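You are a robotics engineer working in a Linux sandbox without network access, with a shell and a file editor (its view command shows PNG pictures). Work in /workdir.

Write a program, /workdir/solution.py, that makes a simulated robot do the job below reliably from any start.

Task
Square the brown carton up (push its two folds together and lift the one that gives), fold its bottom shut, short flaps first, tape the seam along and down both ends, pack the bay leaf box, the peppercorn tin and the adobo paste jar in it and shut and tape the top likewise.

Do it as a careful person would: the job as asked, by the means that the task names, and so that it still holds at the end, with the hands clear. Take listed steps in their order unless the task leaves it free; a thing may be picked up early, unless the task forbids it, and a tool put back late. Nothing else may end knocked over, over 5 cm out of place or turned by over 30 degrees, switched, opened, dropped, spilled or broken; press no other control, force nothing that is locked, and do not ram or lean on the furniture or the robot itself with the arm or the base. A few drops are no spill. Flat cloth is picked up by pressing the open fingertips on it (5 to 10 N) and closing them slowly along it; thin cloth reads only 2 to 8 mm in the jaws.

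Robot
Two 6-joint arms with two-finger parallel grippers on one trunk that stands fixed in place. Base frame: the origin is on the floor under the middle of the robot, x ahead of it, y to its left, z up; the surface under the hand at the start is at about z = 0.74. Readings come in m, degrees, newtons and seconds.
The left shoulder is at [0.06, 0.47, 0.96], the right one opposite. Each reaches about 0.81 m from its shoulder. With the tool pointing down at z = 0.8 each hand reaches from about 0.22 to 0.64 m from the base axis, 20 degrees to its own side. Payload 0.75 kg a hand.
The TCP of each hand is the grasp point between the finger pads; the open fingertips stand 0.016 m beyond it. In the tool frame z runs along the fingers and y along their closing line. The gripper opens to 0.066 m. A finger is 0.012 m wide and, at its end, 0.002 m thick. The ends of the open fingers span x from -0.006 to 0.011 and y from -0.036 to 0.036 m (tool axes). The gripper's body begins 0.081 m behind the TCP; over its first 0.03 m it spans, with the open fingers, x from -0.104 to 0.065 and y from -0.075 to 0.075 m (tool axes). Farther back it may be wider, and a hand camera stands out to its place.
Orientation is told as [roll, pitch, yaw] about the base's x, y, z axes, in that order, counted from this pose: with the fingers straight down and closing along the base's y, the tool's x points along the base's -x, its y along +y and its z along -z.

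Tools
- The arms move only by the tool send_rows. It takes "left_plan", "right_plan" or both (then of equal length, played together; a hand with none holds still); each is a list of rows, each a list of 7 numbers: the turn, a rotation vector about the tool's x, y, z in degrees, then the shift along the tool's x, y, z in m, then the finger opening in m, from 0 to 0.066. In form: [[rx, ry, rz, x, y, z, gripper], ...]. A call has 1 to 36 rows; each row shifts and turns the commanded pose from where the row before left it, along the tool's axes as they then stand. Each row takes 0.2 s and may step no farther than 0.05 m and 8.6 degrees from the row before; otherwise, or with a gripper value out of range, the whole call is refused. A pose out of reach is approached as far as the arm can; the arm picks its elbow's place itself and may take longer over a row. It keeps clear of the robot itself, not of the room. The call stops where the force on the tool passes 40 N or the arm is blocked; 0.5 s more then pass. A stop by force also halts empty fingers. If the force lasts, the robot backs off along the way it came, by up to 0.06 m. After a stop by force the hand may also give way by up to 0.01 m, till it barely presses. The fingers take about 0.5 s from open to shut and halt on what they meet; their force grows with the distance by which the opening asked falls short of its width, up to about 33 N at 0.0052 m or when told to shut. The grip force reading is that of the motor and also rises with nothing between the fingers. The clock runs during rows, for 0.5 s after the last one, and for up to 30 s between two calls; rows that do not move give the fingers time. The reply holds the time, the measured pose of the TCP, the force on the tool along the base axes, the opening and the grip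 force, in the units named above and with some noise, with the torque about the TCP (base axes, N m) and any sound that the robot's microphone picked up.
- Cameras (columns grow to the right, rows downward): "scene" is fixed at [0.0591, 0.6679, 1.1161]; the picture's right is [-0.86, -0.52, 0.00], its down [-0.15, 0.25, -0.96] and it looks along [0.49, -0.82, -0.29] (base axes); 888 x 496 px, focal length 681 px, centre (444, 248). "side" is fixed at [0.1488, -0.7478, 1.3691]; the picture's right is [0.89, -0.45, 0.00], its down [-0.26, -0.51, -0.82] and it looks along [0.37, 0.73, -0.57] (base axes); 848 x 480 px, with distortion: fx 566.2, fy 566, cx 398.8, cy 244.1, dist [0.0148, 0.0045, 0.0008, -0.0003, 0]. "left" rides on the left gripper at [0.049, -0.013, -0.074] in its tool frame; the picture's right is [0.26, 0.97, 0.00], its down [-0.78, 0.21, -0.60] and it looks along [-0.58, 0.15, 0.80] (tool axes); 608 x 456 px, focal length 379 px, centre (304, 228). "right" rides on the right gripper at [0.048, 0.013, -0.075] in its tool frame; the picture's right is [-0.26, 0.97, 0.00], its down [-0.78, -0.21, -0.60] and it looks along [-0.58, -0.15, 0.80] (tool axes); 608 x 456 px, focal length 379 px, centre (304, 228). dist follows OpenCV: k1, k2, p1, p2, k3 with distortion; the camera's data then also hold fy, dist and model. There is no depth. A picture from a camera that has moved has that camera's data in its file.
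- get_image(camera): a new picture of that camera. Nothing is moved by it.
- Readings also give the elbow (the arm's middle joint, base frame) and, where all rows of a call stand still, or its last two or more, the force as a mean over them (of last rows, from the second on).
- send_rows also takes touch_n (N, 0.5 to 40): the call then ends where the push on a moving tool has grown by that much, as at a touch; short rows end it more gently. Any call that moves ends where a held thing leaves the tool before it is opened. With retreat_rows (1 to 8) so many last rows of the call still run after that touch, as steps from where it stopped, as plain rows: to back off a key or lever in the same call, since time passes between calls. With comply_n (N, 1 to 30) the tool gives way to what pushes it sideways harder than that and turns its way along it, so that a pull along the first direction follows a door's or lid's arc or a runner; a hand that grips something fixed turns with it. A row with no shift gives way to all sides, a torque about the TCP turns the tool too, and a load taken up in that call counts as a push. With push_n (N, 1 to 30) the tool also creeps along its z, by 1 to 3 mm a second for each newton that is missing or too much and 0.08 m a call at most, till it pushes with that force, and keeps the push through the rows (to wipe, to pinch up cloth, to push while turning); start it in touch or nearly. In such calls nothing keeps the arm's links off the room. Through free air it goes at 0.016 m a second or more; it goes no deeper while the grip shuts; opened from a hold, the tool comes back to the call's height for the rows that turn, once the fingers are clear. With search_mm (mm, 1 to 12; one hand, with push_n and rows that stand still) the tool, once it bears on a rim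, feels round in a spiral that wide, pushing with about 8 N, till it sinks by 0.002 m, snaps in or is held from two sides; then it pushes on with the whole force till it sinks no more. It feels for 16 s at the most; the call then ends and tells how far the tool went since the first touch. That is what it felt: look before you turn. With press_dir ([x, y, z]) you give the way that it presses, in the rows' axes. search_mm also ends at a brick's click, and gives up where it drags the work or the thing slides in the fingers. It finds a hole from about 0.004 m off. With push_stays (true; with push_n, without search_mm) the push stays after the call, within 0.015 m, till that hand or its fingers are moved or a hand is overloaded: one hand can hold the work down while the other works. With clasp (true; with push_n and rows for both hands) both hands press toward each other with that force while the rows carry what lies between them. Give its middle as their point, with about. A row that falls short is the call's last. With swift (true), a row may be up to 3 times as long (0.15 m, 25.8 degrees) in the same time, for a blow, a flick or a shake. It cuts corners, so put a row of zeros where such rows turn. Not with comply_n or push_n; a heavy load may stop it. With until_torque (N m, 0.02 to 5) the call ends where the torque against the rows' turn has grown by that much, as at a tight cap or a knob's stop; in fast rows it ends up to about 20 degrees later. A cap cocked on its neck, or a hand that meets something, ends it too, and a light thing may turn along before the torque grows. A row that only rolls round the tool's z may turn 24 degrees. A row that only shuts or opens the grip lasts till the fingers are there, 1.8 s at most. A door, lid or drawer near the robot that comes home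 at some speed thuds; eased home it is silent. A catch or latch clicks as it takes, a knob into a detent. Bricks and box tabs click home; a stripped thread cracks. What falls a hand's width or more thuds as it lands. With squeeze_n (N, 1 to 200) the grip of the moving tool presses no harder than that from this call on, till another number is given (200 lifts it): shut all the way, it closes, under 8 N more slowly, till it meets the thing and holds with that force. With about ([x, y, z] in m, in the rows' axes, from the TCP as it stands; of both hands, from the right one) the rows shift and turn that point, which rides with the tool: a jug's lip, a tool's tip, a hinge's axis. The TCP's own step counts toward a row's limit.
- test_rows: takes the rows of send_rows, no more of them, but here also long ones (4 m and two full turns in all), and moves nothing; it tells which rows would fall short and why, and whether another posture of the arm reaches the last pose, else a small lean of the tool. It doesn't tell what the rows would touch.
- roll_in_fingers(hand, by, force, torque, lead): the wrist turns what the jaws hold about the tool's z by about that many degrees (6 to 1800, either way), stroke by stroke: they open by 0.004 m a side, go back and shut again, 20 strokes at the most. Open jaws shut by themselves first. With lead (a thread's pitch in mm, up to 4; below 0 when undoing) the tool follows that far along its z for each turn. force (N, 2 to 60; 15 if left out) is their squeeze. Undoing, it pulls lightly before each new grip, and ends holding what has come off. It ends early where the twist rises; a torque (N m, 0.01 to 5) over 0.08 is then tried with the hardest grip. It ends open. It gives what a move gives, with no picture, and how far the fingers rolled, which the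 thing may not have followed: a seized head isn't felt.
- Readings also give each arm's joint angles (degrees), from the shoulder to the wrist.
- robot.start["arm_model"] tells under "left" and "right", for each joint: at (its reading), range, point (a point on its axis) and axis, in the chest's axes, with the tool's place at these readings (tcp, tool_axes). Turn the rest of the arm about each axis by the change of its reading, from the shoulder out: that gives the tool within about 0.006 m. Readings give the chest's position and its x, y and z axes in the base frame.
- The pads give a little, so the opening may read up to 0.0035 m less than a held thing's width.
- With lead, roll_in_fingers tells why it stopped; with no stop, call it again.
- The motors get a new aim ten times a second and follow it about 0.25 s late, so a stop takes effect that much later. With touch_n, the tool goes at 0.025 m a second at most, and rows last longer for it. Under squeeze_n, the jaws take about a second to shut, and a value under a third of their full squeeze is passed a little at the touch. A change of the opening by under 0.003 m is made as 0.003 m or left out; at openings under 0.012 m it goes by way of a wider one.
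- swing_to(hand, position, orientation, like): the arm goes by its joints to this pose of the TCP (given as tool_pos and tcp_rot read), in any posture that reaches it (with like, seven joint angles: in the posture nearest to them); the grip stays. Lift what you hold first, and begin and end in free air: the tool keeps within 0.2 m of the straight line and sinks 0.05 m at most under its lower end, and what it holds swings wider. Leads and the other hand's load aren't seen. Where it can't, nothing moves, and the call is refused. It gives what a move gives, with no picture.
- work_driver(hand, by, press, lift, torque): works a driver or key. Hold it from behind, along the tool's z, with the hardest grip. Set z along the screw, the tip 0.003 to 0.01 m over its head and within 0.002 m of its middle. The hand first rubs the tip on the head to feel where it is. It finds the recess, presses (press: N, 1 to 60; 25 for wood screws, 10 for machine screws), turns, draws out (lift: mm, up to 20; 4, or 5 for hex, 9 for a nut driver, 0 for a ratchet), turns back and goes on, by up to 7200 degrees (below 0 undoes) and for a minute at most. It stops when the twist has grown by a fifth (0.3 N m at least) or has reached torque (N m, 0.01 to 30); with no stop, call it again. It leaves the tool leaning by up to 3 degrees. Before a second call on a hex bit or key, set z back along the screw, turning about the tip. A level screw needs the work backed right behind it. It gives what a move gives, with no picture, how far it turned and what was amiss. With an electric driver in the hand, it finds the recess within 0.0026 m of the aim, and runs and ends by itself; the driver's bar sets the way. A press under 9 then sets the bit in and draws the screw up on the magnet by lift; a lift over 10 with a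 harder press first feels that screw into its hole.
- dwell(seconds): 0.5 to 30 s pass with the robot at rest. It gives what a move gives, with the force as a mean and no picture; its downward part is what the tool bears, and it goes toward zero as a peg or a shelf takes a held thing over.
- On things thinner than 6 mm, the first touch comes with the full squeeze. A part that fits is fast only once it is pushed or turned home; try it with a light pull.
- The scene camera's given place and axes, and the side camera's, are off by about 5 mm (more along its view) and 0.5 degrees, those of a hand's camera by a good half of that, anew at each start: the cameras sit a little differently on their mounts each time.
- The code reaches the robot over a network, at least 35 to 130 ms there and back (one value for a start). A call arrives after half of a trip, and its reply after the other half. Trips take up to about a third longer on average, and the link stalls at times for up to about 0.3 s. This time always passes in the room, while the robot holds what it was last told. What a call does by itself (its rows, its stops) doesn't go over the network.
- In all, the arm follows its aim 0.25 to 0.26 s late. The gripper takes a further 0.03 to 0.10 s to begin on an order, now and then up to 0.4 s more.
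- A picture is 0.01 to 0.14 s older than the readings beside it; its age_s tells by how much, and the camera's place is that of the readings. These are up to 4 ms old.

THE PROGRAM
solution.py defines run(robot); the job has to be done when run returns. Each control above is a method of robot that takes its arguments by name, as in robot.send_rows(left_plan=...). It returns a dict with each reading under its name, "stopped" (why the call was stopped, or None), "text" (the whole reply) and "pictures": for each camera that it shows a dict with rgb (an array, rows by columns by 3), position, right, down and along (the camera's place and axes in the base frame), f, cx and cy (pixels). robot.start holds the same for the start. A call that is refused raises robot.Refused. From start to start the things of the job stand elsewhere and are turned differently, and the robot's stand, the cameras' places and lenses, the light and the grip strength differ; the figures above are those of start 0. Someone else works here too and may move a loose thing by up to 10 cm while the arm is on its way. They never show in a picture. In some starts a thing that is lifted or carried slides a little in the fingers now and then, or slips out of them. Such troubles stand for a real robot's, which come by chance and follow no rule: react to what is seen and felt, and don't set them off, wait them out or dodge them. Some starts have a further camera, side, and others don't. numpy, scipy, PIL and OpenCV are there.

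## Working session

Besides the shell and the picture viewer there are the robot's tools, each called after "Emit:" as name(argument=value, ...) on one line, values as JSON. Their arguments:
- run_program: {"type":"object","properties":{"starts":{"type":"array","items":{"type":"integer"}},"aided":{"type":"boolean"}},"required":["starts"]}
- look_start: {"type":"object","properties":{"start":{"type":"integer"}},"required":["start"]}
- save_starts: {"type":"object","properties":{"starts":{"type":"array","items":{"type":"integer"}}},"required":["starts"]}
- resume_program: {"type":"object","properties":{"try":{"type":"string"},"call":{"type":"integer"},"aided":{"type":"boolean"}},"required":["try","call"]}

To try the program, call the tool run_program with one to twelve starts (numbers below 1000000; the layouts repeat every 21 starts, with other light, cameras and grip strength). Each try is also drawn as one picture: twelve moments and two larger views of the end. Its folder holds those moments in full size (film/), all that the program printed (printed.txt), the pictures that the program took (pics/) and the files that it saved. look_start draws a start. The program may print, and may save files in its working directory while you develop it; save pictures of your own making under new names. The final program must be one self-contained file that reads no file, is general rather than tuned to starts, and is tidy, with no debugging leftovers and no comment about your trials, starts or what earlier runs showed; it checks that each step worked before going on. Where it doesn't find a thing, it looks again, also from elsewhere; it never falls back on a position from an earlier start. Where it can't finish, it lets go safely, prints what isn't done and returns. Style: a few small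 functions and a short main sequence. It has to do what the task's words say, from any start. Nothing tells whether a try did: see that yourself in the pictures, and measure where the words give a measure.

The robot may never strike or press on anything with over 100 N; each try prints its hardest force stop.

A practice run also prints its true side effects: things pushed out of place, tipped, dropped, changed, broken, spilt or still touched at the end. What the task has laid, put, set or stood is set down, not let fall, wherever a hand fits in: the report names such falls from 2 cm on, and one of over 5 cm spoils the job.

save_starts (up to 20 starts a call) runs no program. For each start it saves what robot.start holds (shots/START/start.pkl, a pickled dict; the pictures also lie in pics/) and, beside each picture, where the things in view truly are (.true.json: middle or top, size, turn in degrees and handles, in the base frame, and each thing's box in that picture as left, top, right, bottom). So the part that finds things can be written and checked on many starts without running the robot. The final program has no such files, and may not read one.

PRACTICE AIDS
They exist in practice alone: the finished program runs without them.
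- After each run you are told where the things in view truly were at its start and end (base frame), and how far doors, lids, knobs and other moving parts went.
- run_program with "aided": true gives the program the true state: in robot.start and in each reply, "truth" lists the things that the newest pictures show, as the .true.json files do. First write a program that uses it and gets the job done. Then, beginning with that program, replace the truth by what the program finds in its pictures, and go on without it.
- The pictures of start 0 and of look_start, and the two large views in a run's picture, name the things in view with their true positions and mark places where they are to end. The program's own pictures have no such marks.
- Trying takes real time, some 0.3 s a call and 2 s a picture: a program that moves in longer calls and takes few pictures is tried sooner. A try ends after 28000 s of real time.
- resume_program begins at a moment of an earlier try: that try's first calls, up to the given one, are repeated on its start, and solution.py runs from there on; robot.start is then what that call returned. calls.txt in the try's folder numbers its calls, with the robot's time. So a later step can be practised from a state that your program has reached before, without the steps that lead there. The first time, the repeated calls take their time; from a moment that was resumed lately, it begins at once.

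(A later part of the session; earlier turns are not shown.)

View /tmp/end.png

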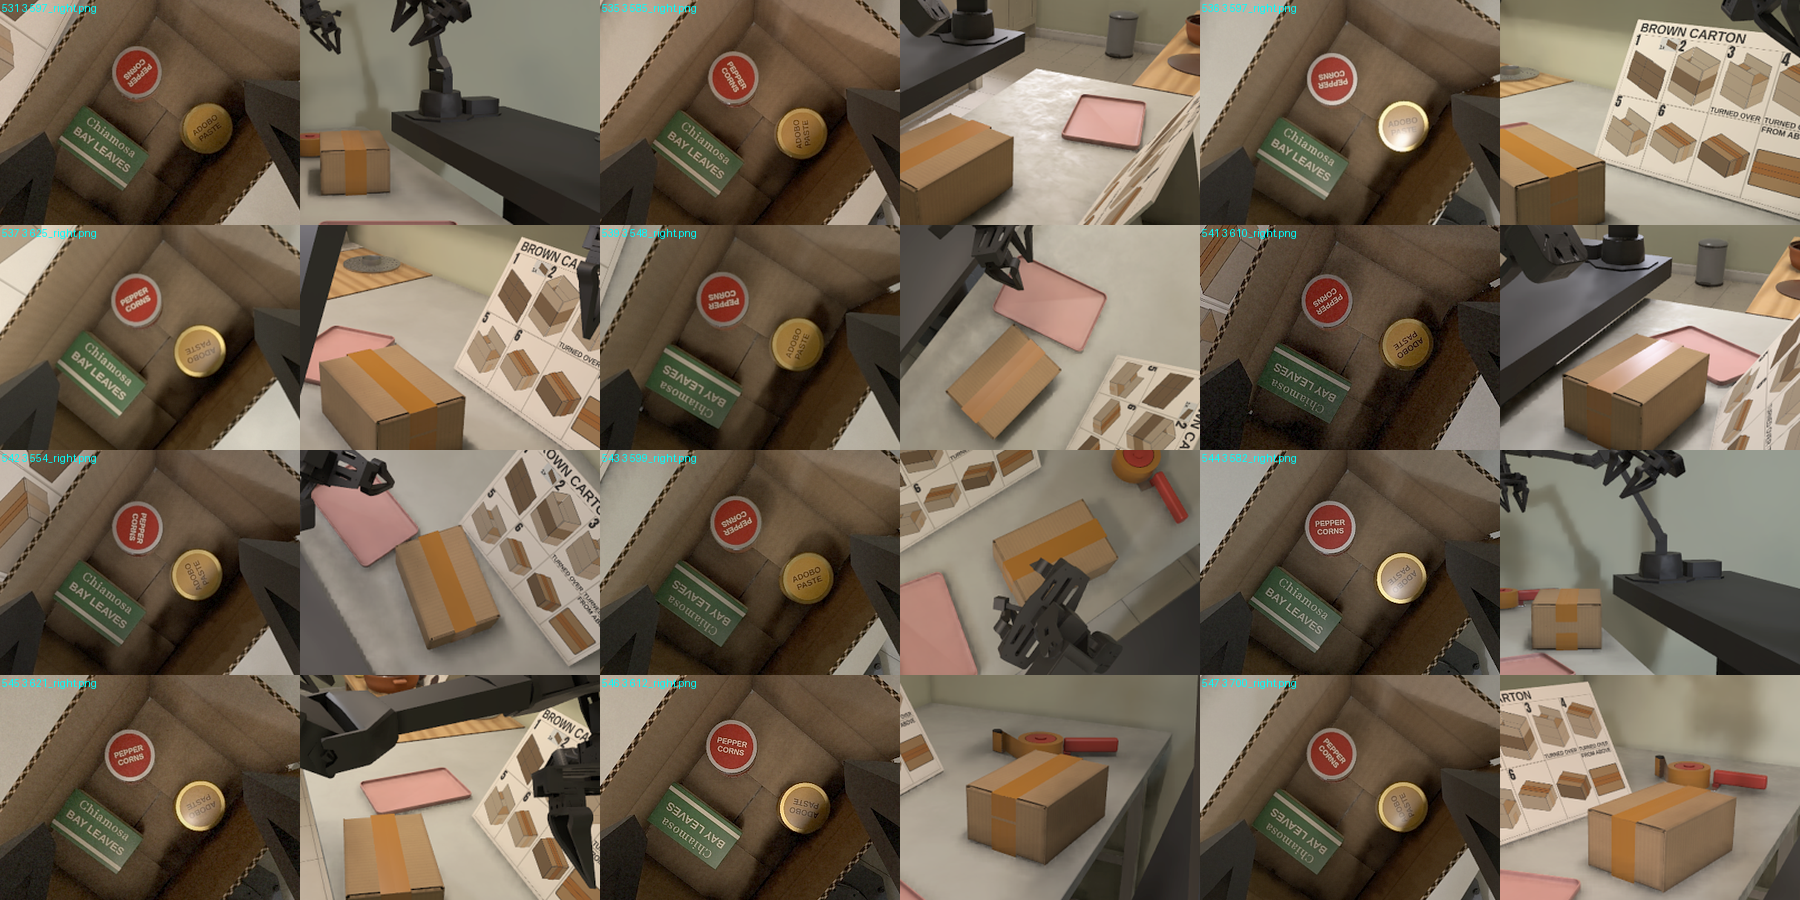

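```bash
cd /workdir && sed -n 1,760p solution.py
```

```text
import itertools
import math
from collections import namedtuple

import cv2
import numpy as np
from scipy.ndimage import map_coordinates
from scipy.optimize import least_squares
from scipy.spatial.transform import Rotation

X, Y, Z = np.eye(3)
NONE = np.zeros(3)
TABLE = 0.74
OPEN = 0.066


class Trouble(Exception):
    """A step cannot be finished."""


# ---------------------------------------------------------------- geometry

def V(*values):
    return np.array(values, float)


def unit(v):
    return np.asarray(v, float) / np.linalg.norm(v)


def spin(vector):
    """Rotation matrix of a rotation vector in radians."""
    return Rotation.from_rotvec(vector).as_matrix()


def turn(axis, degrees):
    return spin(unit(axis) * math.radians(degrees))


def rotvec(R):
    return Rotation.from_matrix(R).as_rotvec()


def angle_between(A, B):
    return math.degrees(math.acos(min(1, max(-1, (np.sum(A * B) - 1) / 2))))


def frame(z, x):
    """Axes whose z is given and whose x is as near to the given one as can be."""
    z = unit(z)
    x = unit(x - z * (x @ z))
    return np.column_stack([x, np.cross(z, x), z])


def rx(a):
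    c, s = math.cos(a), math.sin(a)
    return np.array([[1, 0, 0], [0, c, -s], [0, s, c]])


def ry(a):
    c, s = math.cos(a), math.sin(a)
    return np.array([[c, 0, s], [0, 1, 0], [-s, 0, c]])


def rz(a):
    c, s = math.cos(a), math.sin(a)
    return np.array([[c, -s, 0], [s, c, 0], [0, 0, 1]])


def sind(degrees):
    return math.sin(math.radians(degrees))


def cosd(degrees):
    return math.cos(math.radians(degrees))


def heading(azimuth):
    return V(cosd(azimuth), sind(azimuth), 0)


def bearing(vector):
    return math.degrees(math.atan2(vector[1], vector[0]))


def block(x, y, z):
    return np.array(list(itertools.product(x, y, z)))


def drum(x, y, radius, z):
    return np.array([V(x, y, height) + radius * heading(azimuth) for azimuth in range(0, 360, 15) for height in z])


class Site:
    """A level frame. On the carton, u runs along its length to the right and v away from the robot."""

    def __init__(self, place, yaw):
        self.place, self.yaw, self.axes = np.array(place, float), float(yaw), rz(math.radians(yaw))
        self.u, self.v = self.axes.T[:2]

    def at(self, u, v, z=0):
        return self.place + self.axes @ V(u, v, z)

    def moved(self, u=0, v=0, z=0, yaw=0):
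        return Site(self.at(u, v, z), self.yaw + yaw)

    def points(self, local):
        return self.place + local @ self.axes.T

    def near(self, other, distance, degrees):
        return np.linalg.norm(self.place - other.place) < distance and abs(self.yaw - other.yaw) < degrees

    def facing(self, yaw):
        """This site, or else the same turned end for end, whichever is nearer to a yaw."""
        return Site(self.place, yaw + (self.yaw - yaw + 90) % 180 - 90)

    def toward(self, other, share):
        return Site(self.place + (other.place - self.place) * share, self.yaw + (other.yaw - self.yaw) * share)


# ---------------------------------------------------------------- kinematics

DOWN = np.diag([-1.0, 1.0, -1.0])
SHOULDER = {'left': V(0.06, 0.47, 0.96), 'right': V(0.06, -0.47, 0.96)}
JOINT_SIGNS = {'left': V(-1, 1, 1, -1, 1, -1), 'right': V(1, 1, 1, 1, 1, 1)}
JOINT_MIN = np.radians([-172, -102, 4, -170, -102, -170])
JOINT_MAX = np.radians([172, 68, 175, 170, 123, 170])
STIFFNESS = V(80, 160, 280, 85, 250, 13)
UPPER_ARM, FOREARM, HAND = V(0.06, 0, 0.3), 0.3, 0.1997
FLANGE = np.array([[0, 0, 1.0], [0, 1, 0], [-1, 0, 0]])


def chain(side, q):
    """The tool's place and axes, and a point on each joint's axis with its direction."""
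    R1 = rz(q[0])
    R3 = R1 @ ry(q[1] + q[2] - math.pi / 2)
    R4 = R3 @ rx(q[3])
    R6 = R4 @ ry(q[4]) @ rx(q[5])
    shoulder = SHOULDER[side]
    elbow = shoulder + R1 @ ry(q[1]) @ UPPER_ARM
    wrist = elbow + R3[:, 0] * FOREARM
    points = np.array([shoulder, shoulder, elbow, wrist, wrist, wrist])
    axes = np.array([Z, R1[:, 1], R1[:, 1], R3[:, 0], R4[:, 1], R6[:, 0]])
    return wrist + R6[:, 0] * HAND, R6 @ FLANGE, points, axes


def pointing(azimuth, tilt):
    """Tool axes: tilted from straight down toward an azimuth."""
    return rz(math.radians(azimuth)) @ ry(math.radians(-tilt)) @ DOWN


def forward(side, q):
    return chain(side, q)[:2]


def jacobian(side, q):
    p, _, points, axes = chain(side, q)
    return np.vstack([np.cross(axes, p - points).T, axes.T])


def posture(side, p, R, near=None):
    """Joint angles for a pose, with the wrist bent the way nearest to near; None out of reach."""
    d = p - R[:, 2] * HAND - SHOULDER[side]
    span, upper = np.linalg.norm(d), np.linalg.norm(UPPER_ARM)
    if not 0.1 < span < upper + FOREARM - 0.004:
        return None
    crank = math.atan2(UPPER_ARM[0], UPPER_ARM[2])
    rise = math.acos((upper ** 2 + span ** 2 - FOREARM ** 2) / (2 * upper * span))
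    bend = math.acos((span ** 2 - upper ** 2 - FOREARM ** 2) / (2 * upper * FOREARM))
    arm = [math.atan2(d[1], d[0]), math.atan2(math.hypot(d[0], d[1]), d[2]) - rise - crank, bend + crank]
    M = (rz(arm[0]) @ ry(arm[1] + arm[2] - math.pi / 2)).T @ R @ FLANGE.T
    ways = [V(*arm, math.atan2(s * M[1, 0], -s * M[2, 0]), s * math.acos(min(1, max(-1, M[0, 0]))),
              math.atan2(s * M[0, 1], s * M[0, 2])) for s in (1, -1)]
    return ways[0] if near is None else min(ways, key=lambda way: np.abs(way - near).sum())


def inverse(side, p, R, near=None):
    """Likewise, but None also beyond the joints' limits."""
    q = posture(side, p, R, near)
    return q if q is not None and np.all(q > JOINT_MIN) and np.all(q < JOINT_MAX) else None


def refine(side, q, p, R):
    """Joint angles close to q that agree with a finely measured pose."""
    p0, R0 = forward(side, q)
    J = jacobian(side, q) * V(1, 1, 1, 0.1, 0.1, 0.1)[:, None]
    return q + np.linalg.solve(J.T @ J + 1e-4 * np.eye(6), J.T @ np.r_[p - p0, 0.1 * rotvec(R @ R0.T)])


def lag(side, q, way):
    """How far the soft joints stay behind their aim: sag under the links' weight, and friction."""
    _, R, points, axes = chain(side, q)
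    load = np.zeros(6)
    for joint, centre, mass in ((1, points[1:3].mean(0), 0.8), (2, points[2:4].mean(0), 0.75),
                                (5, points[3] + 0.09 * R[:, 2], 0.7)):
        load[:joint + 1] += (axes * np.cross(centre - points, -9.81 * mass * Z)).sum(1)[:joint + 1]
    friction = V(0.1, 0.25 + 0.085 * abs(load[1]), 0.45, 0.33, 0.3, 0.25)
    return np.radians(V(0, 0.13, 0.1, 0.4, 0.35, 0) * load - way * friction)


# ---------------------------------------------------------------- arms

TIP = V(0.002, 0, 0.016)
EASY_WRIST = V(0, 0, 1.5, 0, 1.5, 0)


def with_tip(point, axes, grip=0, push=NONE, tip=TIP):
    """The pose (place, axes, opening, push) that has a point of the fingers at a point of the room."""
    return point - axes @ tip, axes, grip, push


def raised(pose, height):
    return pose[0] + Z * height, pose[1], pose[2], NONE


def in_reach(side, pose):
    """A pose, drawn toward the shoulder as far as the arm needs."""
    p, R = pose[:2]
    for _ in range(40):
        if np.linalg.norm(p - R[:, 2] * HAND - SHOULDER[side]) > 0.57:
            p = p + 0.005 * unit((SHOULDER[side] - p) * V(1, 1, 0))
    return (p, *pose[1:])


def above(poses, height):
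    """The poses of both hands, raised and within reach."""
    return [in_reach(side, raised(pose, height)) for side, pose in zip(SHOULDER, poses)]


def way_out(arm):
    """Poses that take a hand's push off, back it away a little and lift it, if it is low or holds the gun."""
    p, R = arm.at
    lift = np.clip(1.05 - p[2], 0.06 * (arm.load[0] > 0), 0.17)
    back = (p - R[:, 2] * V(0.015, 0.015, 0), R, arm.grip, NONE)
    poses = (p, *back[1:]), back, in_reach(arm.side, raised(back, lift))
    return [pose for pose in poses if lift and inverse(arm.side, *pose[:2]) is not None]


class Arm:
    """One arm. Poses are true ones: the errors of the readings are allowed for."""

    def __init__(self, side, reply):
        self.side = side
        self.errors = np.zeros(12)      # joint offsets, then shift and turn of the camera on its mount
        self.grey = np.zeros(2)         # the tint that the table has in its camera
        self.way = np.zeros(6)          # the direction in which each joint last moved
        self.trim = np.zeros(6)         # how much each joint was measured to lag beyond the model
        self.grip, self.push = OPEN, np.zeros(3)
        self.load = (0.0, np.zeros(3))  # mass in the hand, and its centre in the tool's frame
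        self.lever = np.zeros(3)        # where the push acts, in the tool's frame
        self.adrift = False             # whether a stop has left its commanded pose in doubt
        self.read(reply)
        self.aim = (forward(side, self.reading)[0] + V(0.001, 0, 0.0055), DOWN)
        self.target = self.reading.copy()

    def read(self, reply):
        get = lambda name: np.array(reply[f'{self.side}_{name}'], float)
        q = np.radians(np.delete(get('joint angles'), 2)) * JOINT_SIGNS[self.side]
        R = Rotation.from_euler('xyz', get('tcp_rot'), degrees=True).as_matrix() @ DOWN
        self.reading = refine(self.side, q, get('tool_pos'), R)
        self.force, self.opening = get('wrist_force'), float(get('opening'))

    @property
    def at(self):
        return forward(self.side, self.reading + self.errors[:6])

    @property
    def goal(self):
        return forward(self.side, self.target + self.errors[:6])

    @property
    def pose(self):
        return (*self.goal, self.grip, self.push)

    def point(self, local):
        """Where a point of the tool is."""
        p, R = self.at
        return p + R @ local

    def solve(self, p, R, near):
        """Joint angles for a pose: within their limits, or hardly farther out than they are."""
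        q, now = posture(self.side, p, R, near), self.reading + self.errors[:6]
        if q is None or np.any(q < np.minimum(JOINT_MIN, now - 0.03)) or np.any(q > np.maximum(JOINT_MAX, now + 0.03)):
            raise Trouble(f'the {self.side} hand cannot reach {np.round(p, 3)}')
        return q

    def steps(self, path):
        """A path in joint readings, with the opening and push at each."""
        q, steps = self.target + self.errors[:6], []
        for p, R, grip, push in path:
            q = self.solve(p, R, q)
            steps.append((q - self.errors[:6], grip, push))
        return steps

    def strain(self):
        """How far the soft joints give under the hand's push and load."""
        weight, R = 9.81 * self.load[0] * Z, self.goal[1]
        wrench = np.r_[self.push + weight, np.cross(R @ self.load[1], weight) + np.cross(R @ self.lever, self.push)]
        return jacobian(self.side, self.target).T @ wrench / STIFFNESS

    def command(self):
        return forward(self.side, self.target - lag(self.side, self.target, self.way) - self.trim + self.strain())

    def row(self, q, grip, push):
        """The row that takes the commanded pose to where it must be for the hand to push so at q."""
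        self.way = np.clip(self.way + (q - self.target) / math.radians(0.4), -1, 1)
        self.target, self.grip, self.push = q, grip, push
        (p, R), (p0, R0) = self.command(), self.aim
        twist, shift = np.degrees(rotvec(R0.T @ R)), R0.T @ (p - p0)
        twist *= min(1, 8.5 / (np.linalg.norm(twist) + 1e-9))
        shift *= min(1, 0.049 / (np.linalg.norm(shift) + 1e-9))
        self.aim = (p0 + R0 @ shift, R0 @ spin(np.radians(twist)))
        return [float(value) for value in (*twist, *shift, grip)]

    def compliance(self):
        """How far the hand gives to a force, as a matrix."""
        J = jacobian(self.side, self.target)[:3]
        return J / STIFFNESS @ J.T

    def miss(self):
        return self.goal[0] - self.at[0]

    def halted(self):
        """After a stop the commanded pose is the measured one."""
        self.target, self.push = self.reading.copy(), np.zeros(3)
        self.trim[:] = 0
        self.aim, self.adrift = self.command(), True

    def line(self, *keys, step=0.03, after=None):
        """Poses along straight lines through keys (place, axes, opening, push); None keeps a value."""
        poses = list(after or [])
        for key in keys:
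            p0, R0, _, f0 = last = poses[-1] if poses else self.pose
            p1, R1, grip, f1 = (old if new is None else new for new, old in zip((*key, None, None, None), last))
            twist = rotvec(R0.T @ R1)
            n = math.ceil(max(np.linalg.norm(p1 - p0) / step, angle_between(R0, R1) / 6.5,
                              np.linalg.norm(f1 - f0) / 4, 1) - 1e-6)
            poses += [(p0 + (p1 - p0) * t, R0 @ spin(twist * t), grip, f0 + (f1 - f0) * t)
                      for t in np.arange(1, n + 1) / n]
        return poses

    def swing(self, p, R, grip, near):
        """Poses along an even move of the joints; where the wrist passes through straight, it moves alone."""
        first, last = self.target + self.errors[:6], self.solve(p, R, near)
        keys = [first, last]
        if first[4] * last[4] < 0:
            straight = first + (last - first) * first[4] / (first[4] - last[4])
            keys[1:1] = [straight + np.eye(6)[4] * np.clip(q[4], -0.23, 0.15) for q in (first, last)]
        poses = []
        for q0, q1 in zip(keys, keys[1:]):
            fine = [forward(self.side, q0 + (q1 - q0) * t) for t in np.linspace(0, 1, 21)]
            pace = max(max(np.linalg.norm(a[0] - b[0]) / 0.035, angle_between(a[1], b[1]) / 7)
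                       for a, b in zip(fine, fine[1:]))
            n = max(1, math.ceil(pace * 20), math.ceil(np.abs(q1 - q0).max() / 0.2))
            poses += [(*forward(self.side, q0 + (q1 - q0) * i / n), grip, NONE) for i in range(1, n + 1)]
        return poses


class Rig:
    """Both arms and their cameras."""

    def __init__(self, robot):
        self.robot = robot
        self.arms = self.left, self.right = Arm('left', robot.start), Arm('right', robot.start)
        self.heard = ''
        self.doubted = None             # where a thing was last missed from close by

    def move(self, left=None, right=None, shortfall=0.012, **options):
        """Plays lists of poses; a hand that is stopped, or falls short by more than is allowed, is trouble."""
        paths = {arm: arm.steps(path) for arm, path in zip(self.arms, (left, right)) if path}
        count = max(map(len, paths.values()), default=0)
        for first in range(0, count, 36):
            rows = range(first, min(count, first + 36))
            plans = {arm.side + '_plan': [arm.row(*path[min(i, len(path) - 1)]) for i in rows]
                     for arm, path in paths.items()}
            reply = self.robot.send_rows(**plans, **options)
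            self.left.read(reply)
            self.right.read(reply)
            self.heard = reply.get('heard', '')
            halted = [arm for arm in paths if reply['stopped']
                      or f'{arm.side} hand out of reach' in reply['text'] and np.linalg.norm(arm.miss()) > shortfall]
< truncated lines 382-445 >
...])
                    again[arm.side] = [arm.pose]
            if not again:
                break
            self.move(**again)

    def look(self, arm):
        return View(arm, self.robot.get_image(camera=arm.side)['pictures'][arm.side])


# ---------------------------------------------------------------- pictures

def mount(side):
    """Place and axes (right, down, along) of a hand camera in the tool's frame."""
    s = 1 if side == 'left' else -1
    return V(0.0484, -0.0126 * s, -0.0741), frame(V(-0.5775, 0.153 * s, 0.802), V(0.2565 * s, 0.9665, 0))


def camera_pose(side, q, errors):
    p, R = forward(side, q + errors[:6])
    place, axes = mount(side)
    return p + R @ (place + errors[6:9]), R @ spin(errors[9:]) @ axes


def looking(side, eye, spot, roll):
    """A pose that puts the camera at eye, or as near as the arm reaches, with spot in the free part of the picture."""
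    place, axes = mount(side)
    for share, rolled in itertools.product(np.arange(0, 0.6, 0.06), (0, 40, -40, 80, -80)):
        point = eye + (SHOULDER[side] - eye) * V(share, share, 0)
        along = unit(spot - point)
        R = frame(along, np.cross(heading(roll + rolled), along)) @ rx(math.radians(-8)) @ axes.T
        p = point - R @ place
        if np.linalg.norm(p - R[:, 2] * HAND - SHOULDER[side]) < 0.572 and inverse(side, p, R) is not None:
            break
    return p, R, OPEN


def finger_points(opening):
    """Points on the hull of each finger, in the tool's frame."""
    sections = [block((-0.002 - 0.02 * t, 0.007 + 0.026 * t), opening / 2 + V(0.003 * t, 0.002 + 0.022 * t), [z])
                for t, z in ((0, 0.016), (0.25, 0.003), (0.5, -0.01), (1, -0.036), (1, -0.06))]
    finger = np.vstack(sections)
    return finger, finger * V(1, -1, 1)


def disc(radius):
    return cv2.getStructuringElement(cv2.MORPH_ELLIPSE, (2 * radius + 1,) * 2)


def sample(image, pixels, outside=0):
    return map_coordinates(image, [pixels[..., 1], pixels[..., 0]], order=1, cval=outside)


class View:
    """A picture from a hand camera."""

    def __init__(self, arm, picture):
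        self.arm = arm
        self.focal, self.centre = picture['f'], V(picture['cx'], picture['cy']) - 0.5
        place, axes = mount(arm.side)
        R = np.column_stack([picture['right'], picture['down'], picture['along']]) @ axes.T
        self.q = refine(arm.side, arm.reading, picture['position'] - R @ place, R)
        self.rgb = cv2.GaussianBlur(picture['rgb'].astype(np.float32), (0, 0), 0.7)
        self.hidden = np.ones(self.rgb.shape[:2], np.float32)
        self.hidden[3:-3, 3:-3] = 0
        for corners in finger_points(arm.opening):
            hull = cv2.convexHull(self.pixels(corners, (place, axes)).astype(np.int32))
            cv2.fillConvexPoly(self.hidden, hull, 1)
            cv2.polylines(self.hidden, [hull], True, 1, 34)

    @property
    def pose(self):
        return camera_pose(self.arm.side, self.q, self.arm.errors)

    def pixels(self, points, pose=None):
        place, axes = pose or self.pose
        seen = (points - place) @ axes
        return seen[..., :2] / np.maximum(seen[..., 2:], 0.005) * self.focal + self.centre

    def tint(self, blur=1.0):
        """Log ratios of red to green and of green to blue: colour whatever the brightness."""
        return -np.diff(np.log(cv2.GaussianBlur(self.rgb, (0, 0), blur) + 2), axis=2)

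    def commonest(self, low, high):
        """The commonest tint within a range."""
        tints = self.tint(1.5)[(self.hidden == 0) & (self.rgb.mean(2) > 45)]
        bins = [np.arange(a, b, 0.01) for a, b in zip(low, high)]
        counts = cv2.GaussianBlur(np.histogram2d(*tints.T, bins)[0], (0, 0), 1.5, borderType=cv2.BORDER_CONSTANT)
        return V(*low) + 0.01 * (V(*np.unravel_index(counts.argmax(), counts.shape)) + 0.5)

    def likeness(self, tint, spread):
        """From 0 to 1: how near each pixel comes to a tint."""
        return np.exp(-(((self.tint() - tint) / spread) ** 2).sum(2) / 2).astype(np.float32) * (self.rgb.max(2) > 22)

    def marks(self, colour):
        """From -1 to 1: whether each pixel has a colour; 0 where it is hidden or dark."""
        low, high, least, bridge = colour
        tint = self.tint() - self.arm.grey
        hue, strength = np.degrees(np.arctan2(tint[..., 1], tint[..., 0])), np.linalg.norm(tint, axis=2)
        marks = np.where((hue > low) & (hue < high), np.clip(3 * (strength / least - 1), -1, 1), -1)
        marks = cv2.morphologyEx(marks.astype(np.float32), cv2.MORPH_CLOSE, disc(bridge))
        return marks * (1 - self.hidden) * np.clip(self.rgb.max(2) / 20 - 1, 0, 1)

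    def cover(self, bodies, pose):
        """The pixels that convex bodies, each given by its corners, would cover."""
        mask = np.zeros(self.hidden.shape, np.uint8)
        for corners in bodies:
            cv2.fillConvexPoly(mask, cv2.convexHull((self.pixels(corners, pose) * 16).astype(np.int32)), 1, shift=4)
        return mask

    def from_above(self, image, height, middle, size, cell):
        """image laid out on a level plane (rows along x, columns along y), zero where it is hidden."""
        steps = np.arange(-size, size + cell / 2, cell)
        grid = np.stack(np.broadcast_arrays(middle[0] + steps[:, None], middle[1] + steps, height), -1)
        return sample(image * (1 - self.hidden), self.pixels(grid)).astype(np.float32), grid


def best_match(plan, grid, bodies, yaws, rim):
    """Score and site at which convex bodies, with a rim of something else round them, best match a plan view."""
    cell = grid[1, 0, 0] - grid[0, 0, 0]
    half = round((np.linalg.norm(np.vstack(bodies)[:, :2], axis=1).max() + rim) / cell)
    best = (-np.inf, None)
    for yaw in yaws:
        shape = np.zeros((2 * half + 1,) * 2, np.float32)
        for body in bodies:
            cells = Site(NONE, yaw).points(body)[:, 1::-1] / cell + half
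            cv2.fillConvexPoly(shape, cv2.convexHull((cells * 16).astype(np.int32)), 1, shift=4)
        kernel = 2 * shape - cv2.dilate(shape, disc(round(rim / cell)))
        scores = cv2.filter2D(plan, -1, kernel, borderType=cv2.BORDER_CONSTANT) / np.abs(kernel).sum()
        at = np.unravel_index(scores.argmax(), scores.shape)
        if scores[at] > best[0]:
            best = (scores[at], Site(V(*grid[at][:2], TABLE), yaw))
    return best


def find_edges(view, image, pixels, normals, reach, least):
    """Along each normal, the pixel where image drops most, and whether the drop is clear."""
    steps = np.arange(-reach, reach + 0.01, 0.25 if reach < 5 else 0.5)
    line = pixels[:, None] + normals[:, None] * steps[:, None]
    drop = sample(image, line - normals[:, None]) - sample(image, line + normals[:, None])
    drop[sample(view.hidden, line, 1) > 0] = 0
    at = drop.argmax(1)
    return line[np.arange(len(line)), at], (drop.max(1) > least) & (at > 0) & (at < len(steps) - 1)


def climb(score, x, steps):
    """Pattern search for the x with the highest score."""
    best = score(x)
    for size in (1, 0.5, 0.25, 0.12):
        for _ in range(15):
            before = x
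            for step in np.diag(steps * size)[steps != 0]:
                for trial in (x + step, x - step):
                    if (value := score(trial)) > best:
                        x, best = trial, value
                        break
            if x is before:
                break
    return x


def outline(view, bodies):
    """Points on the outline of convex bodies, as a mix of their corners; and the outward direction at each."""
    corners, mixes, normals, first = view.pixels(np.vstack(bodies)), [], [], 0
    for body in bodies:
        hull = first + cv2.convexHull(corners[first:first + len(body)].astype(np.float32), returnPoints=False).ravel()
        first += len(body)
        for a, b in zip(hull, np.roll(hull, -1)):
            side = corners[b] - corners[a]
            count = round(np.linalg.norm(side) / 5)
            for share in (np.arange(count) + 0.5) / max(count, 1):
                mixes.append(np.bincount([a, b], [1 - share, share], len(corners)))
                normals.append(unit(side[::-1] * V(1, -1)))
    mixes, normals = np.reshape(mixes, (-1, len(corners))), np.reshape(normals, (-1, 2))
    outer = sample(view.cover(bodies, view.pose), mixes @ corners + 2 * normals) == 0
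    keep = outer & (sample(view.hidden, mixes @ corners, 1) == 0)
    return mixes[keep], normals[keep]


def fit_outline(views, colour, bodies, guess, doubt):
    """Numbers (x, y, yaw, ...) for which bodies() has the outline of a colour.

    Also returns the share of the outline that is seen there, and by how many pixels the colour prevails within it.
    """
    marks, poses = [view.marks(colour) for view in views], [view.pose for view in views]
    x, doubt = V(*guess), V(*doubt)

    def overlap(x):
        parts = bodies(x)
        return sum(cv2.sumElems(cv2.copyTo(image, view.cover(parts, pose)))[0]
                   for view, pose, image in zip(views, poses, marks))

    def misses(x):
        corners = np.vstack(bodies(x))
        return np.concatenate([((mixes @ view.pixels(corners, pose) - found) * normals).sum(1)
                               for view, pose, (mixes, found, normals) in zip(views, poses, edges)])

    x = climb(overlap, x, doubt / 2 * ((np.arange(len(x)) < 3) | (doubt > 10)))
    for reach in (14, 8, 4, 3):
        edges, count = [], 0
        for view, image in zip(views, marks):
            mixes, normals = outline(view, bodies(x))
            found, clear = find_edges(view, image, mixes @ view.pixels(np.vstack(bodies(x))), normals, reach, 0.4)
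            edges.append((mixes[clear], found[clear], normals[clear]))
            count += len(mixes)
        scaled = least_squares(lambda y: np.r_[misses(guess + y * doubt), 3 * y], (x - guess) / (doubt + 1e-9),
                               loss='soft_l1' if reach > 5 else 'cauchy', f_scale=1.5, xtol=1e-3, ftol=1e-4).x
        x = guess + scaled * doubt
    return x, (np.abs(misses(x)) < 2.5).sum() / max(count, 20), overlap(x)


# ---------------------------------------------------------------- the flat carton, and calibration on it

LONG, WIDE, FLAP, BOARD = 0.22, 0.15, 0.076, 0.0035
CARD_SPREAD = V(0.05, 0.07)


def flat_outline():
    """Points on the flat carton's upper edges, and the outward direction at each.

    The frame stands on the table under the middle of the front wall, x toward the right fold.
    """
    edges = [((-0.11, 0.046), (-0.11, -0.046)), ((0.26, -0.046), (0.26, 0.046))]
    for left, right, end in ((-0.107, 0.037, 0.123), (0.043, 0.257, 0.127)):
        corners = [(right, 0.052), (right, end), (left, end), (left, 0.052)]
        for a, b in zip(corners, corners[1:]):
            edges += [(a, b), ((b[0], -b[1]), (a[0], -a[1]))]
    points, outward = [], []
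    for a, b in np.array(edges):
        n = int(np.linalg.norm(b - a) / 0.006)
        for t in (np.arange(n) + 0.5) / n:
            x, y = a + (b - a) * t
            points.append((x, y, min(0.0125, 0.0081 + 0.035 * (x + 0.11))))
            outward.append(unit(np.cross(np.r_[b - a, 0], Z)))
    return np.array(points), np.array(outward)


def spot_flat(view):
    """The flat carton's rough site in a picture, or None."""
    card = view.likeness(view.commonest((0.17, 0.3), (0.5, 0.62)), CARD_SPREAD)
    plan, grid = view.from_above(2 * card - 1, TABLE + 0.01, V(0.45, -0.15), 0.5, 0.005)
    score, middle = best_match(plan, grid, [block((-0.183, 0.183), (-0.123, 0.123), [0])], range(-180, 0, 3), 0.03)
    return middle.moved(u=-0.075) if score > 0.25 else None


def locate_camera(view):
    """The camera's pose in the flat carton's frame and the covariance of that, or None."""
    rough = spot_flat(view)
    if rough is None:
        return None
    B, (place, axes) = rough.axes, view.pose
    pose = lambda x: (B.T @ (place - rough.place) + x[:3], spin(x[3:]) @ B.T @ axes)
    points, outward = flat_outline()
    slot = (np.abs(points[:, 0] - 0.04) < 0.004) & (np.abs(outward[:, 0]) > 0.5)
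    warmth, x = view.rgb[..., 0] - view.rgb[..., 2], np.zeros(6)
    for reach in (28, 15, 8, 4, 2.5, 2.5):
        pixels = view.pixels(points, pose(x))
        along = view.pixels(points + 0.001 * np.cross(Z, outward), pose(x)) - pixels
        normals = along[:, ::-1] * V(-1, 1) / np.linalg.norm(along, axis=1)[:, None]
        found, clear = find_edges(view, warmth, pixels, normals, reach, 8)
        clear &= ~slot | (reach < 10)
        miss = lambda x: ((view.pixels(points[clear], pose(x)) - found[clear]) * normals[clear]).sum(1)
        fit = least_squares(lambda x: np.r_[miss(x), x[:3] / 0.02, x[3:] / 0.06], x,
                            loss='cauchy', f_scale=max(0.5, reach / 6))
        x = fit.x
    return (*pose(x), np.linalg.inv(fit.jac.T @ fit.jac)) if (np.abs(miss(x)) < 0.8).sum() > 70 else None


ERROR_SIZES = np.r_[np.radians([1.5, 0.5, 0.5, 3, 2, 3]), [0.003] * 3, np.radians([0.3] * 3)]


def adjust(sightings, rough):
    """Errors of both arms and the carton's site that explain all sightings, and each one's misfit."""
    weights = [np.linalg.cholesky(np.linalg.inv(0.5 * spread + np.diag([4e-4] * 3 + [1.2e-3] * 3) ** 2)).T
               for _, (_, _, spread) in sightings]

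    def unpack(x):
        errors = {'left': x[:12] * ERROR_SIZES, 'right': x[12:24] * ERROR_SIZES}
        return errors, rough.moved(0.05 * x[24], 0.05 * x[25], 0, 10 * x[26])

    def misfits(x):
        errors, flat = unpack(x)
        for (view, (eye, axes, _)), weight in zip(sightings, weights):
            p, R = camera_pose(view.arm.side, view.q, errors[view.arm.side])
            yield weight @ np.r_[(p - flat.place) @ flat.axes - eye, rotvec(flat.axes.T @ R @ axes.T)]

    x = least_squares(lambda x: np.concatenate([*misfits(x), x]), np.zeros(27), loss='soft_l1', f_scale=2).x
    return *unpack(x), np.array([np.linalg.norm(m) for m in misfits(x)])


PARKED = {'left': V(0.33, 0.42, 1.08), 'right': V(0.33, -0.56, 1.08)}
CALIBRATION_VIEWS = {
    'right': [((0.40, -0.06, 1.05), 160), ((0.24, -0.19, 1.07), 40), ((0.26, -0.03, 1.05), -70),
              ((0.30, -0.54, 1.03), -40), ((0.34, -0.52, 1.02), -140)],
    'left': [((0.22, 0.06, 1.08), 50), ((0.45, 0.07, 1.02), 60), ((0.27, 0.02, 1.04), -70),
             ((0.36, -0.07, 1.05), 180), ((0.48, 0.22, 1.03), -100)]}


def send(rig, arm, pose):
    rig.travel(*[pose if other is arm else None for other in rig.arms])


def park(rig, arm):
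    send(rig, arm, (PARKED[arm.side], DOWN, OPEN))


def view_from(rig, arm, eye, spot, roll=0):
    send(rig, arm, looking(arm.side, V(*eye), spot, roll))
    return rig.look(arm)


def calibrate(rig):
    """Finds the flat carton, and from several views of it the errors of both arms. Returns its site and the views."""
    park(rig, rig.left)
    for y in (-0.24, -0.05, -0.42, -0.24):
        rough = spot_flat(view_from(rig, rig.right, (0.3, y, 1.17), V(0.42, y, TABLE), 90))
```

```bash
cd /workdir && ls src tools && cat mk.sh && cat tools/clean.py
```

```text
src:
a_geo.py
b_arm.py
c_see.py
d_survey.py
d_things.py
e_carton.py
f_flaps.py
g_tape.py
h_plan.py
i_pack.py
k_job.py
z_main.py

tools:
calib1.py
calib2.py
calib3.py
calib4.py
clasp.py
clean.py
common.py
crop.py
dry.py
dry2.py
dryf.sh
dryx.py
ed.py
endpics.py
flapdata.py
flex.py
flex2.py
flex3.py
glare.py
gunreach.py
jumps.py
keep2.py
keep3.py
keepout.py
lagfit.py
lagfit2.py
layouts.py
lib.py
montage.py
oor.py
pickviews.py
plans.py
plotlay.py
roller.py
servo1.py
stiff.py
tapecheck.py
tapepics.py
trace.py
truth.py
#!/bin/sh
# dev build; STOP=name from the environment
cd /workdir; { cat src/[a-z]_*.py dev/h2.py; echo "STOP = '$STOP'"; } > solution.py; python3 -c "import ast;ast.parse(open('solution.py').read())"
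"""Builds the final program from src/ without the development logging."""
import ast, glob, re, sys
text = '\n\n\n'.join(open(f).read().strip('\n') for f in sorted(glob.glob('/workdir/src/[a-z]_*.py'))) + '\n'
def debug(node):
    if not isinstance(node, ast.Expr): return False
    call = node.value.body if isinstance(node.value, ast.IfExp) else node.value
    return isinstance(call, ast.Call) and ast.unparse(call.func) in ('show', 'say', 'told', 'peek', 'FITS.append')
drop = {n for node in ast.walk(ast.parse(text)) if debug(node) for n in range(node.lineno, node.end_lineno + 1)}
text = '\n'.join(line for n, line in enumerate(text.split('\n'), 1) if n not in drop)
text = re.sub(r'\n{4,}', '\n\n\n', text)
tree = ast.parse(text)
assert not re.search(r'\b(show|say|told|peek|FITS|SPY|traceback|truth)\b[.(\[]', text)
open(sys.argv[1], 'w').write(text)
names = [n.id for n in ast.walk(tree) if isinstance(n, ast.Name) and isinstance(n.ctx, ast.Load)] + [n.attr for n in ast.walk(tree) if isinstance(n, ast.Attribute) and isinstance(n.ctx, ast.Load)]
for node in ast.walk(tree):
    if isinstance(node, (ast.FunctionDef, ast.ClassDef)) and node.name not in names and node.name not in ('run', '__init__'): print('unused', node.name)
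    if isinstance(node, ast.FunctionDef):
        loads = {n.id for n in ast.walk(node) if isinstance(n, ast.Name) and isinstance(n.ctx, ast.Load)}
        for n in ast.walk(node):
            name = n.id if isinstance(n, ast.Name) and isinstance(n.ctx, ast.Store) else n.arg if isinstance(n, ast.arg) else '_'
            if name not in loads and name not in ('_', 'self'): print('unused local', node.name, name)
for node in tree.body:
    if isinstance(node, ast.Assign):
        for n in ast.walk(node):
            if isinstance(n, ast.Name) and isinstance(n.ctx, ast.Store) and n.id not in names: print('unused global', n.id)
print(text.count('\n'), 'lines;', sum(len(l) > 120 for l in text.split('\n')), 'over 120')
```

```bash
cd /workdir && sed -n 760,1010p solution.py
```

```text
        rough = spot_flat(view_from(rig, rig.right, (0.3, y, 1.17), V(0.42, y, TABLE), 90))
        if not rough:
            continue
        views = []
        for arm in (rig.right, rig.left):
            own = [view_from(rig, arm, eye, rough.at(0.07, 0), roll) for eye, roll in CALIBRATION_VIEWS[arm.side]]
            arm.grey = np.median([view.commonest((-0.12, -0.05), (0.2, 0.3)) for view in own], axis=0)
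            views += own
            park(rig, arm)
        sightings = [(view, found) for view in views if (found := locate_camera(view))]
        errors, flat, misfits = adjust(sightings, rough)
        if (misfits < 10).sum() >= 7:
            for arm in rig.arms:
                arm.errors = errors[arm.side]
            return flat, views
    raise Trouble('the flat carton was not found')


# ---------------------------------------------------------------- finding things

END, SIDE_WALL = 0.1135, 0.0785                  # from the carton's middle to the outside of its walls
MIDDLE = {'lying': 0.0785, 'inverted': 0.126, 'upright': 0.054}    # height of its middle over the table
RIM = 0.051                                      # from its middle to the creases of the flaps

# Hues from and to and least strength, against the table's tint; the pixels of print that are bridged.
Colour = namedtuple('Colour', 'low high least bridge', defaults=[0])
CARD = Colour(35, 85, 0.17)

# bodies: the parts that have the colour; hull: half length, half width, rounding and height; period: of its yaw
Kind = namedtuple('Kind', 'name colour bodies hull period')
BAY = Kind('bay leaf box', Colour(115, 165, 0.07, 6), [block((-0.045, 0.045), (-0.025, 0.025), [0.04])],
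           (0.045, 0.025, 0, 0.04), 180)
TIN = Kind('peppercorn tin', Colour(-8, 22, 0.5), [drum(0, 0, 0.022, [0.044])], (0, 0, 0.0265, 0.045), 0)
JAR = Kind('adobo paste jar', Colour(64, 92, 0.5), [drum(0, 0, 0.025, (0.036, 0.044))], (0, 0, 0.0265, 0.045), 0)
TRAY = Kind('tray', Colour(-25, 22, 0.16), [block((-0.085, 0.085), (-0.13, 0.13), (0, 0.013))],
            (0.07, 0.115, 0.015, 0.014), 180)
GUN = Kind('tape gun', Colour(-8, 76, 0.55),
           [drum(0.036, 0.01, 0.054, (0.005, 0.053)), block((-0.153, -0.026), (-0.028, -0.007), (0.014, 0.044))],
           (0.124, 0.033, 0.03, 0.06), 360)
FLAT = Kind('flat carton', CARD, [block((-0.184, 0.184), (-0.125, 0.125), (0.001, 0.01))],
            (0.185, 0.127, 0, 0.013), 180)
BOX = Kind('carton', CARD, None, (END, SIDE_WALL, 0.005, 0.185), 180)


def tipped(kind, bodies, up, forward, size):
    """A thing that stands on edge, its underside to its right; size is its half length, half width and height."""
    bodies = [body @ frame(up, forward) for body in bodies]
    foot = V(*bodies[0].mean(0)[:2], np.vstack(bodies)[:, 2].min())
    return kind._replace(bodies=[body - foot for body in bodies], hull=(*size[:2], 0, size[2]))


BAY_BLOCK = block((-0.045, 0.045), (-0.025, 0.025), (0, 0.036))
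GUN_PARTS = [*GUN.bodies, drum(0.141, -0.05, 0.013, (0.005, 0.053))]
GUN_UPSIDE_DOWN = GUN._replace(bodies=[          # its plate hides most of the roll
    np.array([point for point in drum(0.036, -0.01, 0.054, (0.005, 0.053)) if point[1] < -0.023]),
    block((-0.153, -0.044), (0.007, 0.028), (0.014, 0.044))])
# How a thing may look after a fall. The bay leaf box shows its colour on its sides only in good light.
LIES = {BAY.name: [BAY, BAY._replace(bodies=[BAY_BLOCK]), tipped(BAY, [BAY_BLOCK], -Y, X, (0.045, 0.018, 0.05)),
                   tipped(BAY, [BAY_BLOCK], X, Y, (0.025, 0.018, 0.09))],
        GUN.name: [GUN._replace(bodies=GUN_PARTS), GUN_UPSIDE_DOWN,
                   *[tipped(GUN, GUN_PARTS, heading(up), forward, (0.15, 0.025, 0.1))
                     for up, forward in ((-68, X), (-140, X), (83, -X))]]}


def fit_thing(views, kind, rough):
    """How well the pictures bear a thing out (pixels, and share of the outline), and its site near a rough one."""
    site = lambda x: Site(V(x[0], x[1], TABLE), x[2])
    x, share, pixels = fit_outline(views, kind.colour, lambda x: [site(x).points(body) for body in kind.bodies],
                                   (*rough.place[:2], rough.yaw), (0.02, 0.02, 15 * (kind.period > 0)))
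    return pixels, share, site(x)


def find(views, kind, middle, size):
    """The rough site of a thing within a square round a middle, or None."""
    height = TABLE + min(0.07, kind.bodies[0][:, 2].max())
    plans, grids = zip(*[view.from_above(view.marks(kind.colour), height, middle, size, 0.004) for view in views])
    plan = sum(plans) / np.maximum(1, sum(np.abs(plan) for plan in plans))
    score, rough = best_match(plan, grids[0], kind.bodies, range(-180, kind.period - 179, 10), 0.012)
    return rough if score > 0.2 else None


def search(rig, arm, lies, near):
    """How a thing lies, and its site: seen twice from above its last site, or else from higher up and round about."""
    views, length, has_lid = [], lies[0].hull[0], lies[0] is TIN or lies[0] is JAR
    for du, dv, height in ((0, 0, 0), (0, 0, 0), (0, 0, 0.1),
                           (0, 0.12, 0.1), (0, -0.12, 0.1), (-0.12, 0, 0.1), (0.12, 0, 0.1)):
        spot = np.clip(near.place + V(du, dv, 0.03), V(0.28, -0.8, 0), V(0.68, 0.45, 1))
        away = bearing(spot - SHOULDER[arm.side])
        eye = spot + Z * (0.29 + height + min(length, 0.08)) - 0.08 * heading(away + 55 * (-1) ** len(views))
        views = [*views[-1:], view_from(rig, arm, eye, spot, away)]
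        choices = [views, views[:1], views[1:]] if has_lid else [views]       # a lid may glare in one picture
        fits = [(*fit_thing(some, lie, rough), lie) for lie in lies for some in choices
                if len(views) > 1 and (rough := find(some, lie, spot, 0.16 + length))]
        pixels, share, site, lie = max(fits, key=lambda fit: fit[0] * fit[1], default=(0, 0, None, None))
        if share > 0.35 and pixels > (300 if has_lid else 1000):
            return lie, site
    raise Trouble(f'the {lies[0].name} was not found')


def look_for(rig, arm, kind, near):
    return search(rig, arm, [kind], near)[1]


def hover_over(rig, arm, kind, site, pose):
    """Brings the hand to a pose over a thing, and sees from there that the thing is still where it was."""
    rig.one(arm, arm.line(pose))
    _, share, seen = fit_thing([rig.look(arm)], kind, site)
    if share > 0.15 and seen.near(site, 0.015, 10):
        return seen
    if rig.doubted and site.near(rig.doubted, 0.006, 360):      # a second look found it there, so glare hides it
        return site
    rig.doubted = site
    raise Trouble(f'the {kind.name} has moved')


def lower_round(rig, arm, *poses):
    """Lowers the open fingers round a thing; they must not land on anything."""
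    rig.one(arm, arm.line(*poses, step=0.008))
    if arm.miss()[2] < -0.009:
        raise Trouble('a finger has landed on something')
    rig.settle(arm)


# Angles of the left, right, near and far flap.
STANDING, SHORT_IN, NEAR_IN = (0, 0, 0, 0), (66, 66, 0, 0), (87, 87, 45, 0)
AJAR, SHUT = (87, 87, 50, 50), (90, 90, 90, 90)


class Carton(namedtuple('Carton', 'site lie flaps open_below skew')):
    """The carton as it is, or may be: flaps are the upper ones, and skew is 90 when it is flat."""

    @property
    def rim(self):
        return self.site.moved(z=MIDDLE[self.lie] + RIM)

    def but(self, **changes):
        return self._replace(**changes)

    def bodies(self):
        """The corners of the walls and of each flap that stands out from them."""
        bodies = [block((-END, END), (-SIDE_WALL, SIDE_WALL), (-RIM - 0.001, RIM + 0.001))]
        for azimuth, angle in zip((0, 180, 90, -90), self.flaps):
            half, reach, sunk = (0.108, 0.0765, 0) if azimuth % 180 else (0.073, 0.1115, 0.003)
            for side, fold in [(1, angle)] + [(-1, 0)] * self.open_below:
                flap = block((-0.002, 0.0015), (-half, half), (0, FLAP)) @ ry(math.radians(fold)).T
                bodies.append(Site(NONE, azimuth).points(flap + V(-reach, 0, RIM - sunk)) * V(1, 1, side))
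        if self.lie == 'lying':
            rise = V(sind(self.skew), 0, cosd(self.skew))
            shape, middle = np.array([X, -rise, Y]), Z * BOARD + rise * WIDE / 2
        else:
            shape, middle = np.array([X, heading(90 - self.skew), Z]), Z * MIDDLE[self.lie]
        return [self.site.points(body @ shape + middle) for body in bodies]


def carton_views(rig, arms, carton):
    """Pictures of the carton from above its left and its right end."""
    eyes = {rig.left: V(-0.09, 0.2, 0.36), rig.right: V(-0.05, -0.22, 0.36)}
    spot = carton.site.at(0, 0, MIDDLE[carton.lie] + 0.02)
    rig.travel(*[arm in arms and looking(arm.side, spot + eyes[arm], spot, bearing(-eyes[arm])) for arm in rig.arms])
    return [rig.look(arm) for arm in arms]


def fit_carton(views, guess):
    """How well the pictures bear a guess out (pixels, less for flaps at other angles; share), and it refined."""
    at = lambda x: guess.but(site=Site(V(x[0], x[1], TABLE), x[2]), skew=x[3])
    loose = guess.open_below * (15 if guess.lie == 'lying' else 0.7)
    x, share, pixels = fit_outline(views, CARD, lambda x: at(x).but(flaps=x[4:]).bodies(),
                                   (*guess.site.place[:2], guess.site.yaw, guess.skew, *guess.flaps),
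                                   (0.05, 0.05, 20, loose, *[0.1 if guess.flaps == SHUT else 8] * 4))
    return pixels - 60 * np.abs(x[4:] - guess.flaps).sum(), share, at(x)


def slot_width(view, rim):
    """How wide the dark slot between the long flaps is."""
    points = rim.points(block(np.linspace(-0.02, 0.02, 9), np.arange(-0.04, 0.04, 0.001), [0.002]))
    light = np.median(sample(view.rgb.mean(2), view.pixels(points)).reshape(9, -1), axis=0)
    return 0.001 * (light < 0.5 * np.percentile(light, 80)).sum()


def bare_length(view, rim, line):
    """How much of a line on the carton, in steps of 4 mm, looks like the card on either side of it: no tape."""
    shades = np.dstack([np.log(view.rgb.mean(2) + 2), view.tint()]).transpose(2, 0, 1)

    def strip(*offsets):
        pixels = view.pixels(rim.points(np.array(line) + Y * V(*offsets)[:, None, None]))
        return np.median([sample(shade, pixels) for shade in shades], axis=1)
    steps = [strip(*side * V(0.005, 0.01, 0.015)) - strip(*side * V(0.033, 0.037, 0.041)) for side in (-1, 1)]
    contrast = np.linalg.norm(steps, axis=1).mean(0)
    return 0.004 * (contrast < 0.07).sum()


def is_taped(rig, rim):
    """Whether tape is seen all along the right half of the seam, and down the end wall below it."""
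    view = view_from(rig, rig.right, rim.at(0.33, 0, 0.17), rim.at(END, 0, -0.01), rim.yaw + 180)
    seam = bare_length(view, rim, [(u, 0, 0.003) for u in np.arange(0, 0.106, 0.004)])
    wall = bare_length(view, rim, [(END, 0, -z) for z in np.arange(0.008, 0.038, 0.004)])
    return seam < 0.01 and wall < 0.006


def bare_depth(view, middle):
    """How far ahead the table is bare behind a point, short of anything coloured that stands there."""
    plan, grid = view.from_above(view.marks(Colour(-180, 180, 0.13)), TABLE, middle, 0.2, 0.004)
    strip = plan[:, np.abs(grid[0, :, 1] - middle[1]) < 0.085]
    taken = ((strip >= 0).mean(1) > 0.15) & (grid[:, 0, 0] > middle[0])
    return grid[taken, 0, 0].min(initial=middle[0] + 0.2) - 0.045


# ---------------------------------------------------------------- moving and squaring the carton

def slide(rig, flat, place):
    """Presses both fingertips on the middle of the flat carton and slides it over the table."""
    arm, down, way = rig.right, -8 * Z, place - flat.place
    start = with_tip(flat.at(0.075, 0, 0.0125), pointing(flat.yaw + 180, 0), OPEN)
    rig.travel(None, raised(start, 0.07))
    rig.go(None, raised(start, 0.015))
    rig.settle(arm)
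    rig.move(right=arm.line(start, (None, None, None, down), step=0.005))
    rig.go(None, (start[0] + way, None, None, down + 2 * unit(way)), 0.008)
    rig.go(None, (arm.goal[0] + arm.miss() * V(1, 1, 0),), 0.008)
    above = (*arm.at, OPEN, NONE)
    rig.move(right=arm.line(above, raised(above, 0.06), step=0.015))


def swivelled(flat, degrees):
    """The flat carton's site after a turn about the middle of where it bears on the table."""
    return flat.moved(u=0.06, yaw=degrees).moved(u=-0.06)


def swivelling(flat, degrees, share, gap=0):
    """The fingertips on an edge of the flat carton's right end, when it has made a share of a turn."""
    side = -np.sign(degrees)
    point = swivelled(flat, degrees * share).at(0.215, side * (0.135 + gap), 0.004)
    return with_tip(point, turn(flat.u, 20 * side) @ pointing(flat.yaw + 180, 0))


def swivel(rig, flat, degrees):
    """Turns the flat carton by pushing on that edge."""
    start = swivelling(flat, degrees, 0, 0.015)
    rig.travel(None, raised(start, 0.08))
    rig.go(None, raised(start, 0.015))
    rig.settle(rig.right)
    rig.go(None, start, 0.005)
    rig.move(right=rig.right.line(*[swivelling(flat, degrees, share) for share in np.linspace(0, 1, 6)],
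                                  swivelling(flat, degrees, 1, 0.01), step=0.006))
    rig.go(None, raised(rig.right.pose, 0.08), 0.02)


LEFT_EDGE, RIGHT_EDGE = V(-0.002, 0, 0.016), V(0.0025, -OPEN / 2, 0.016)


def at_left_fold(flat, gap=0, height=-0.001, tilt=24, push=NONE):
```

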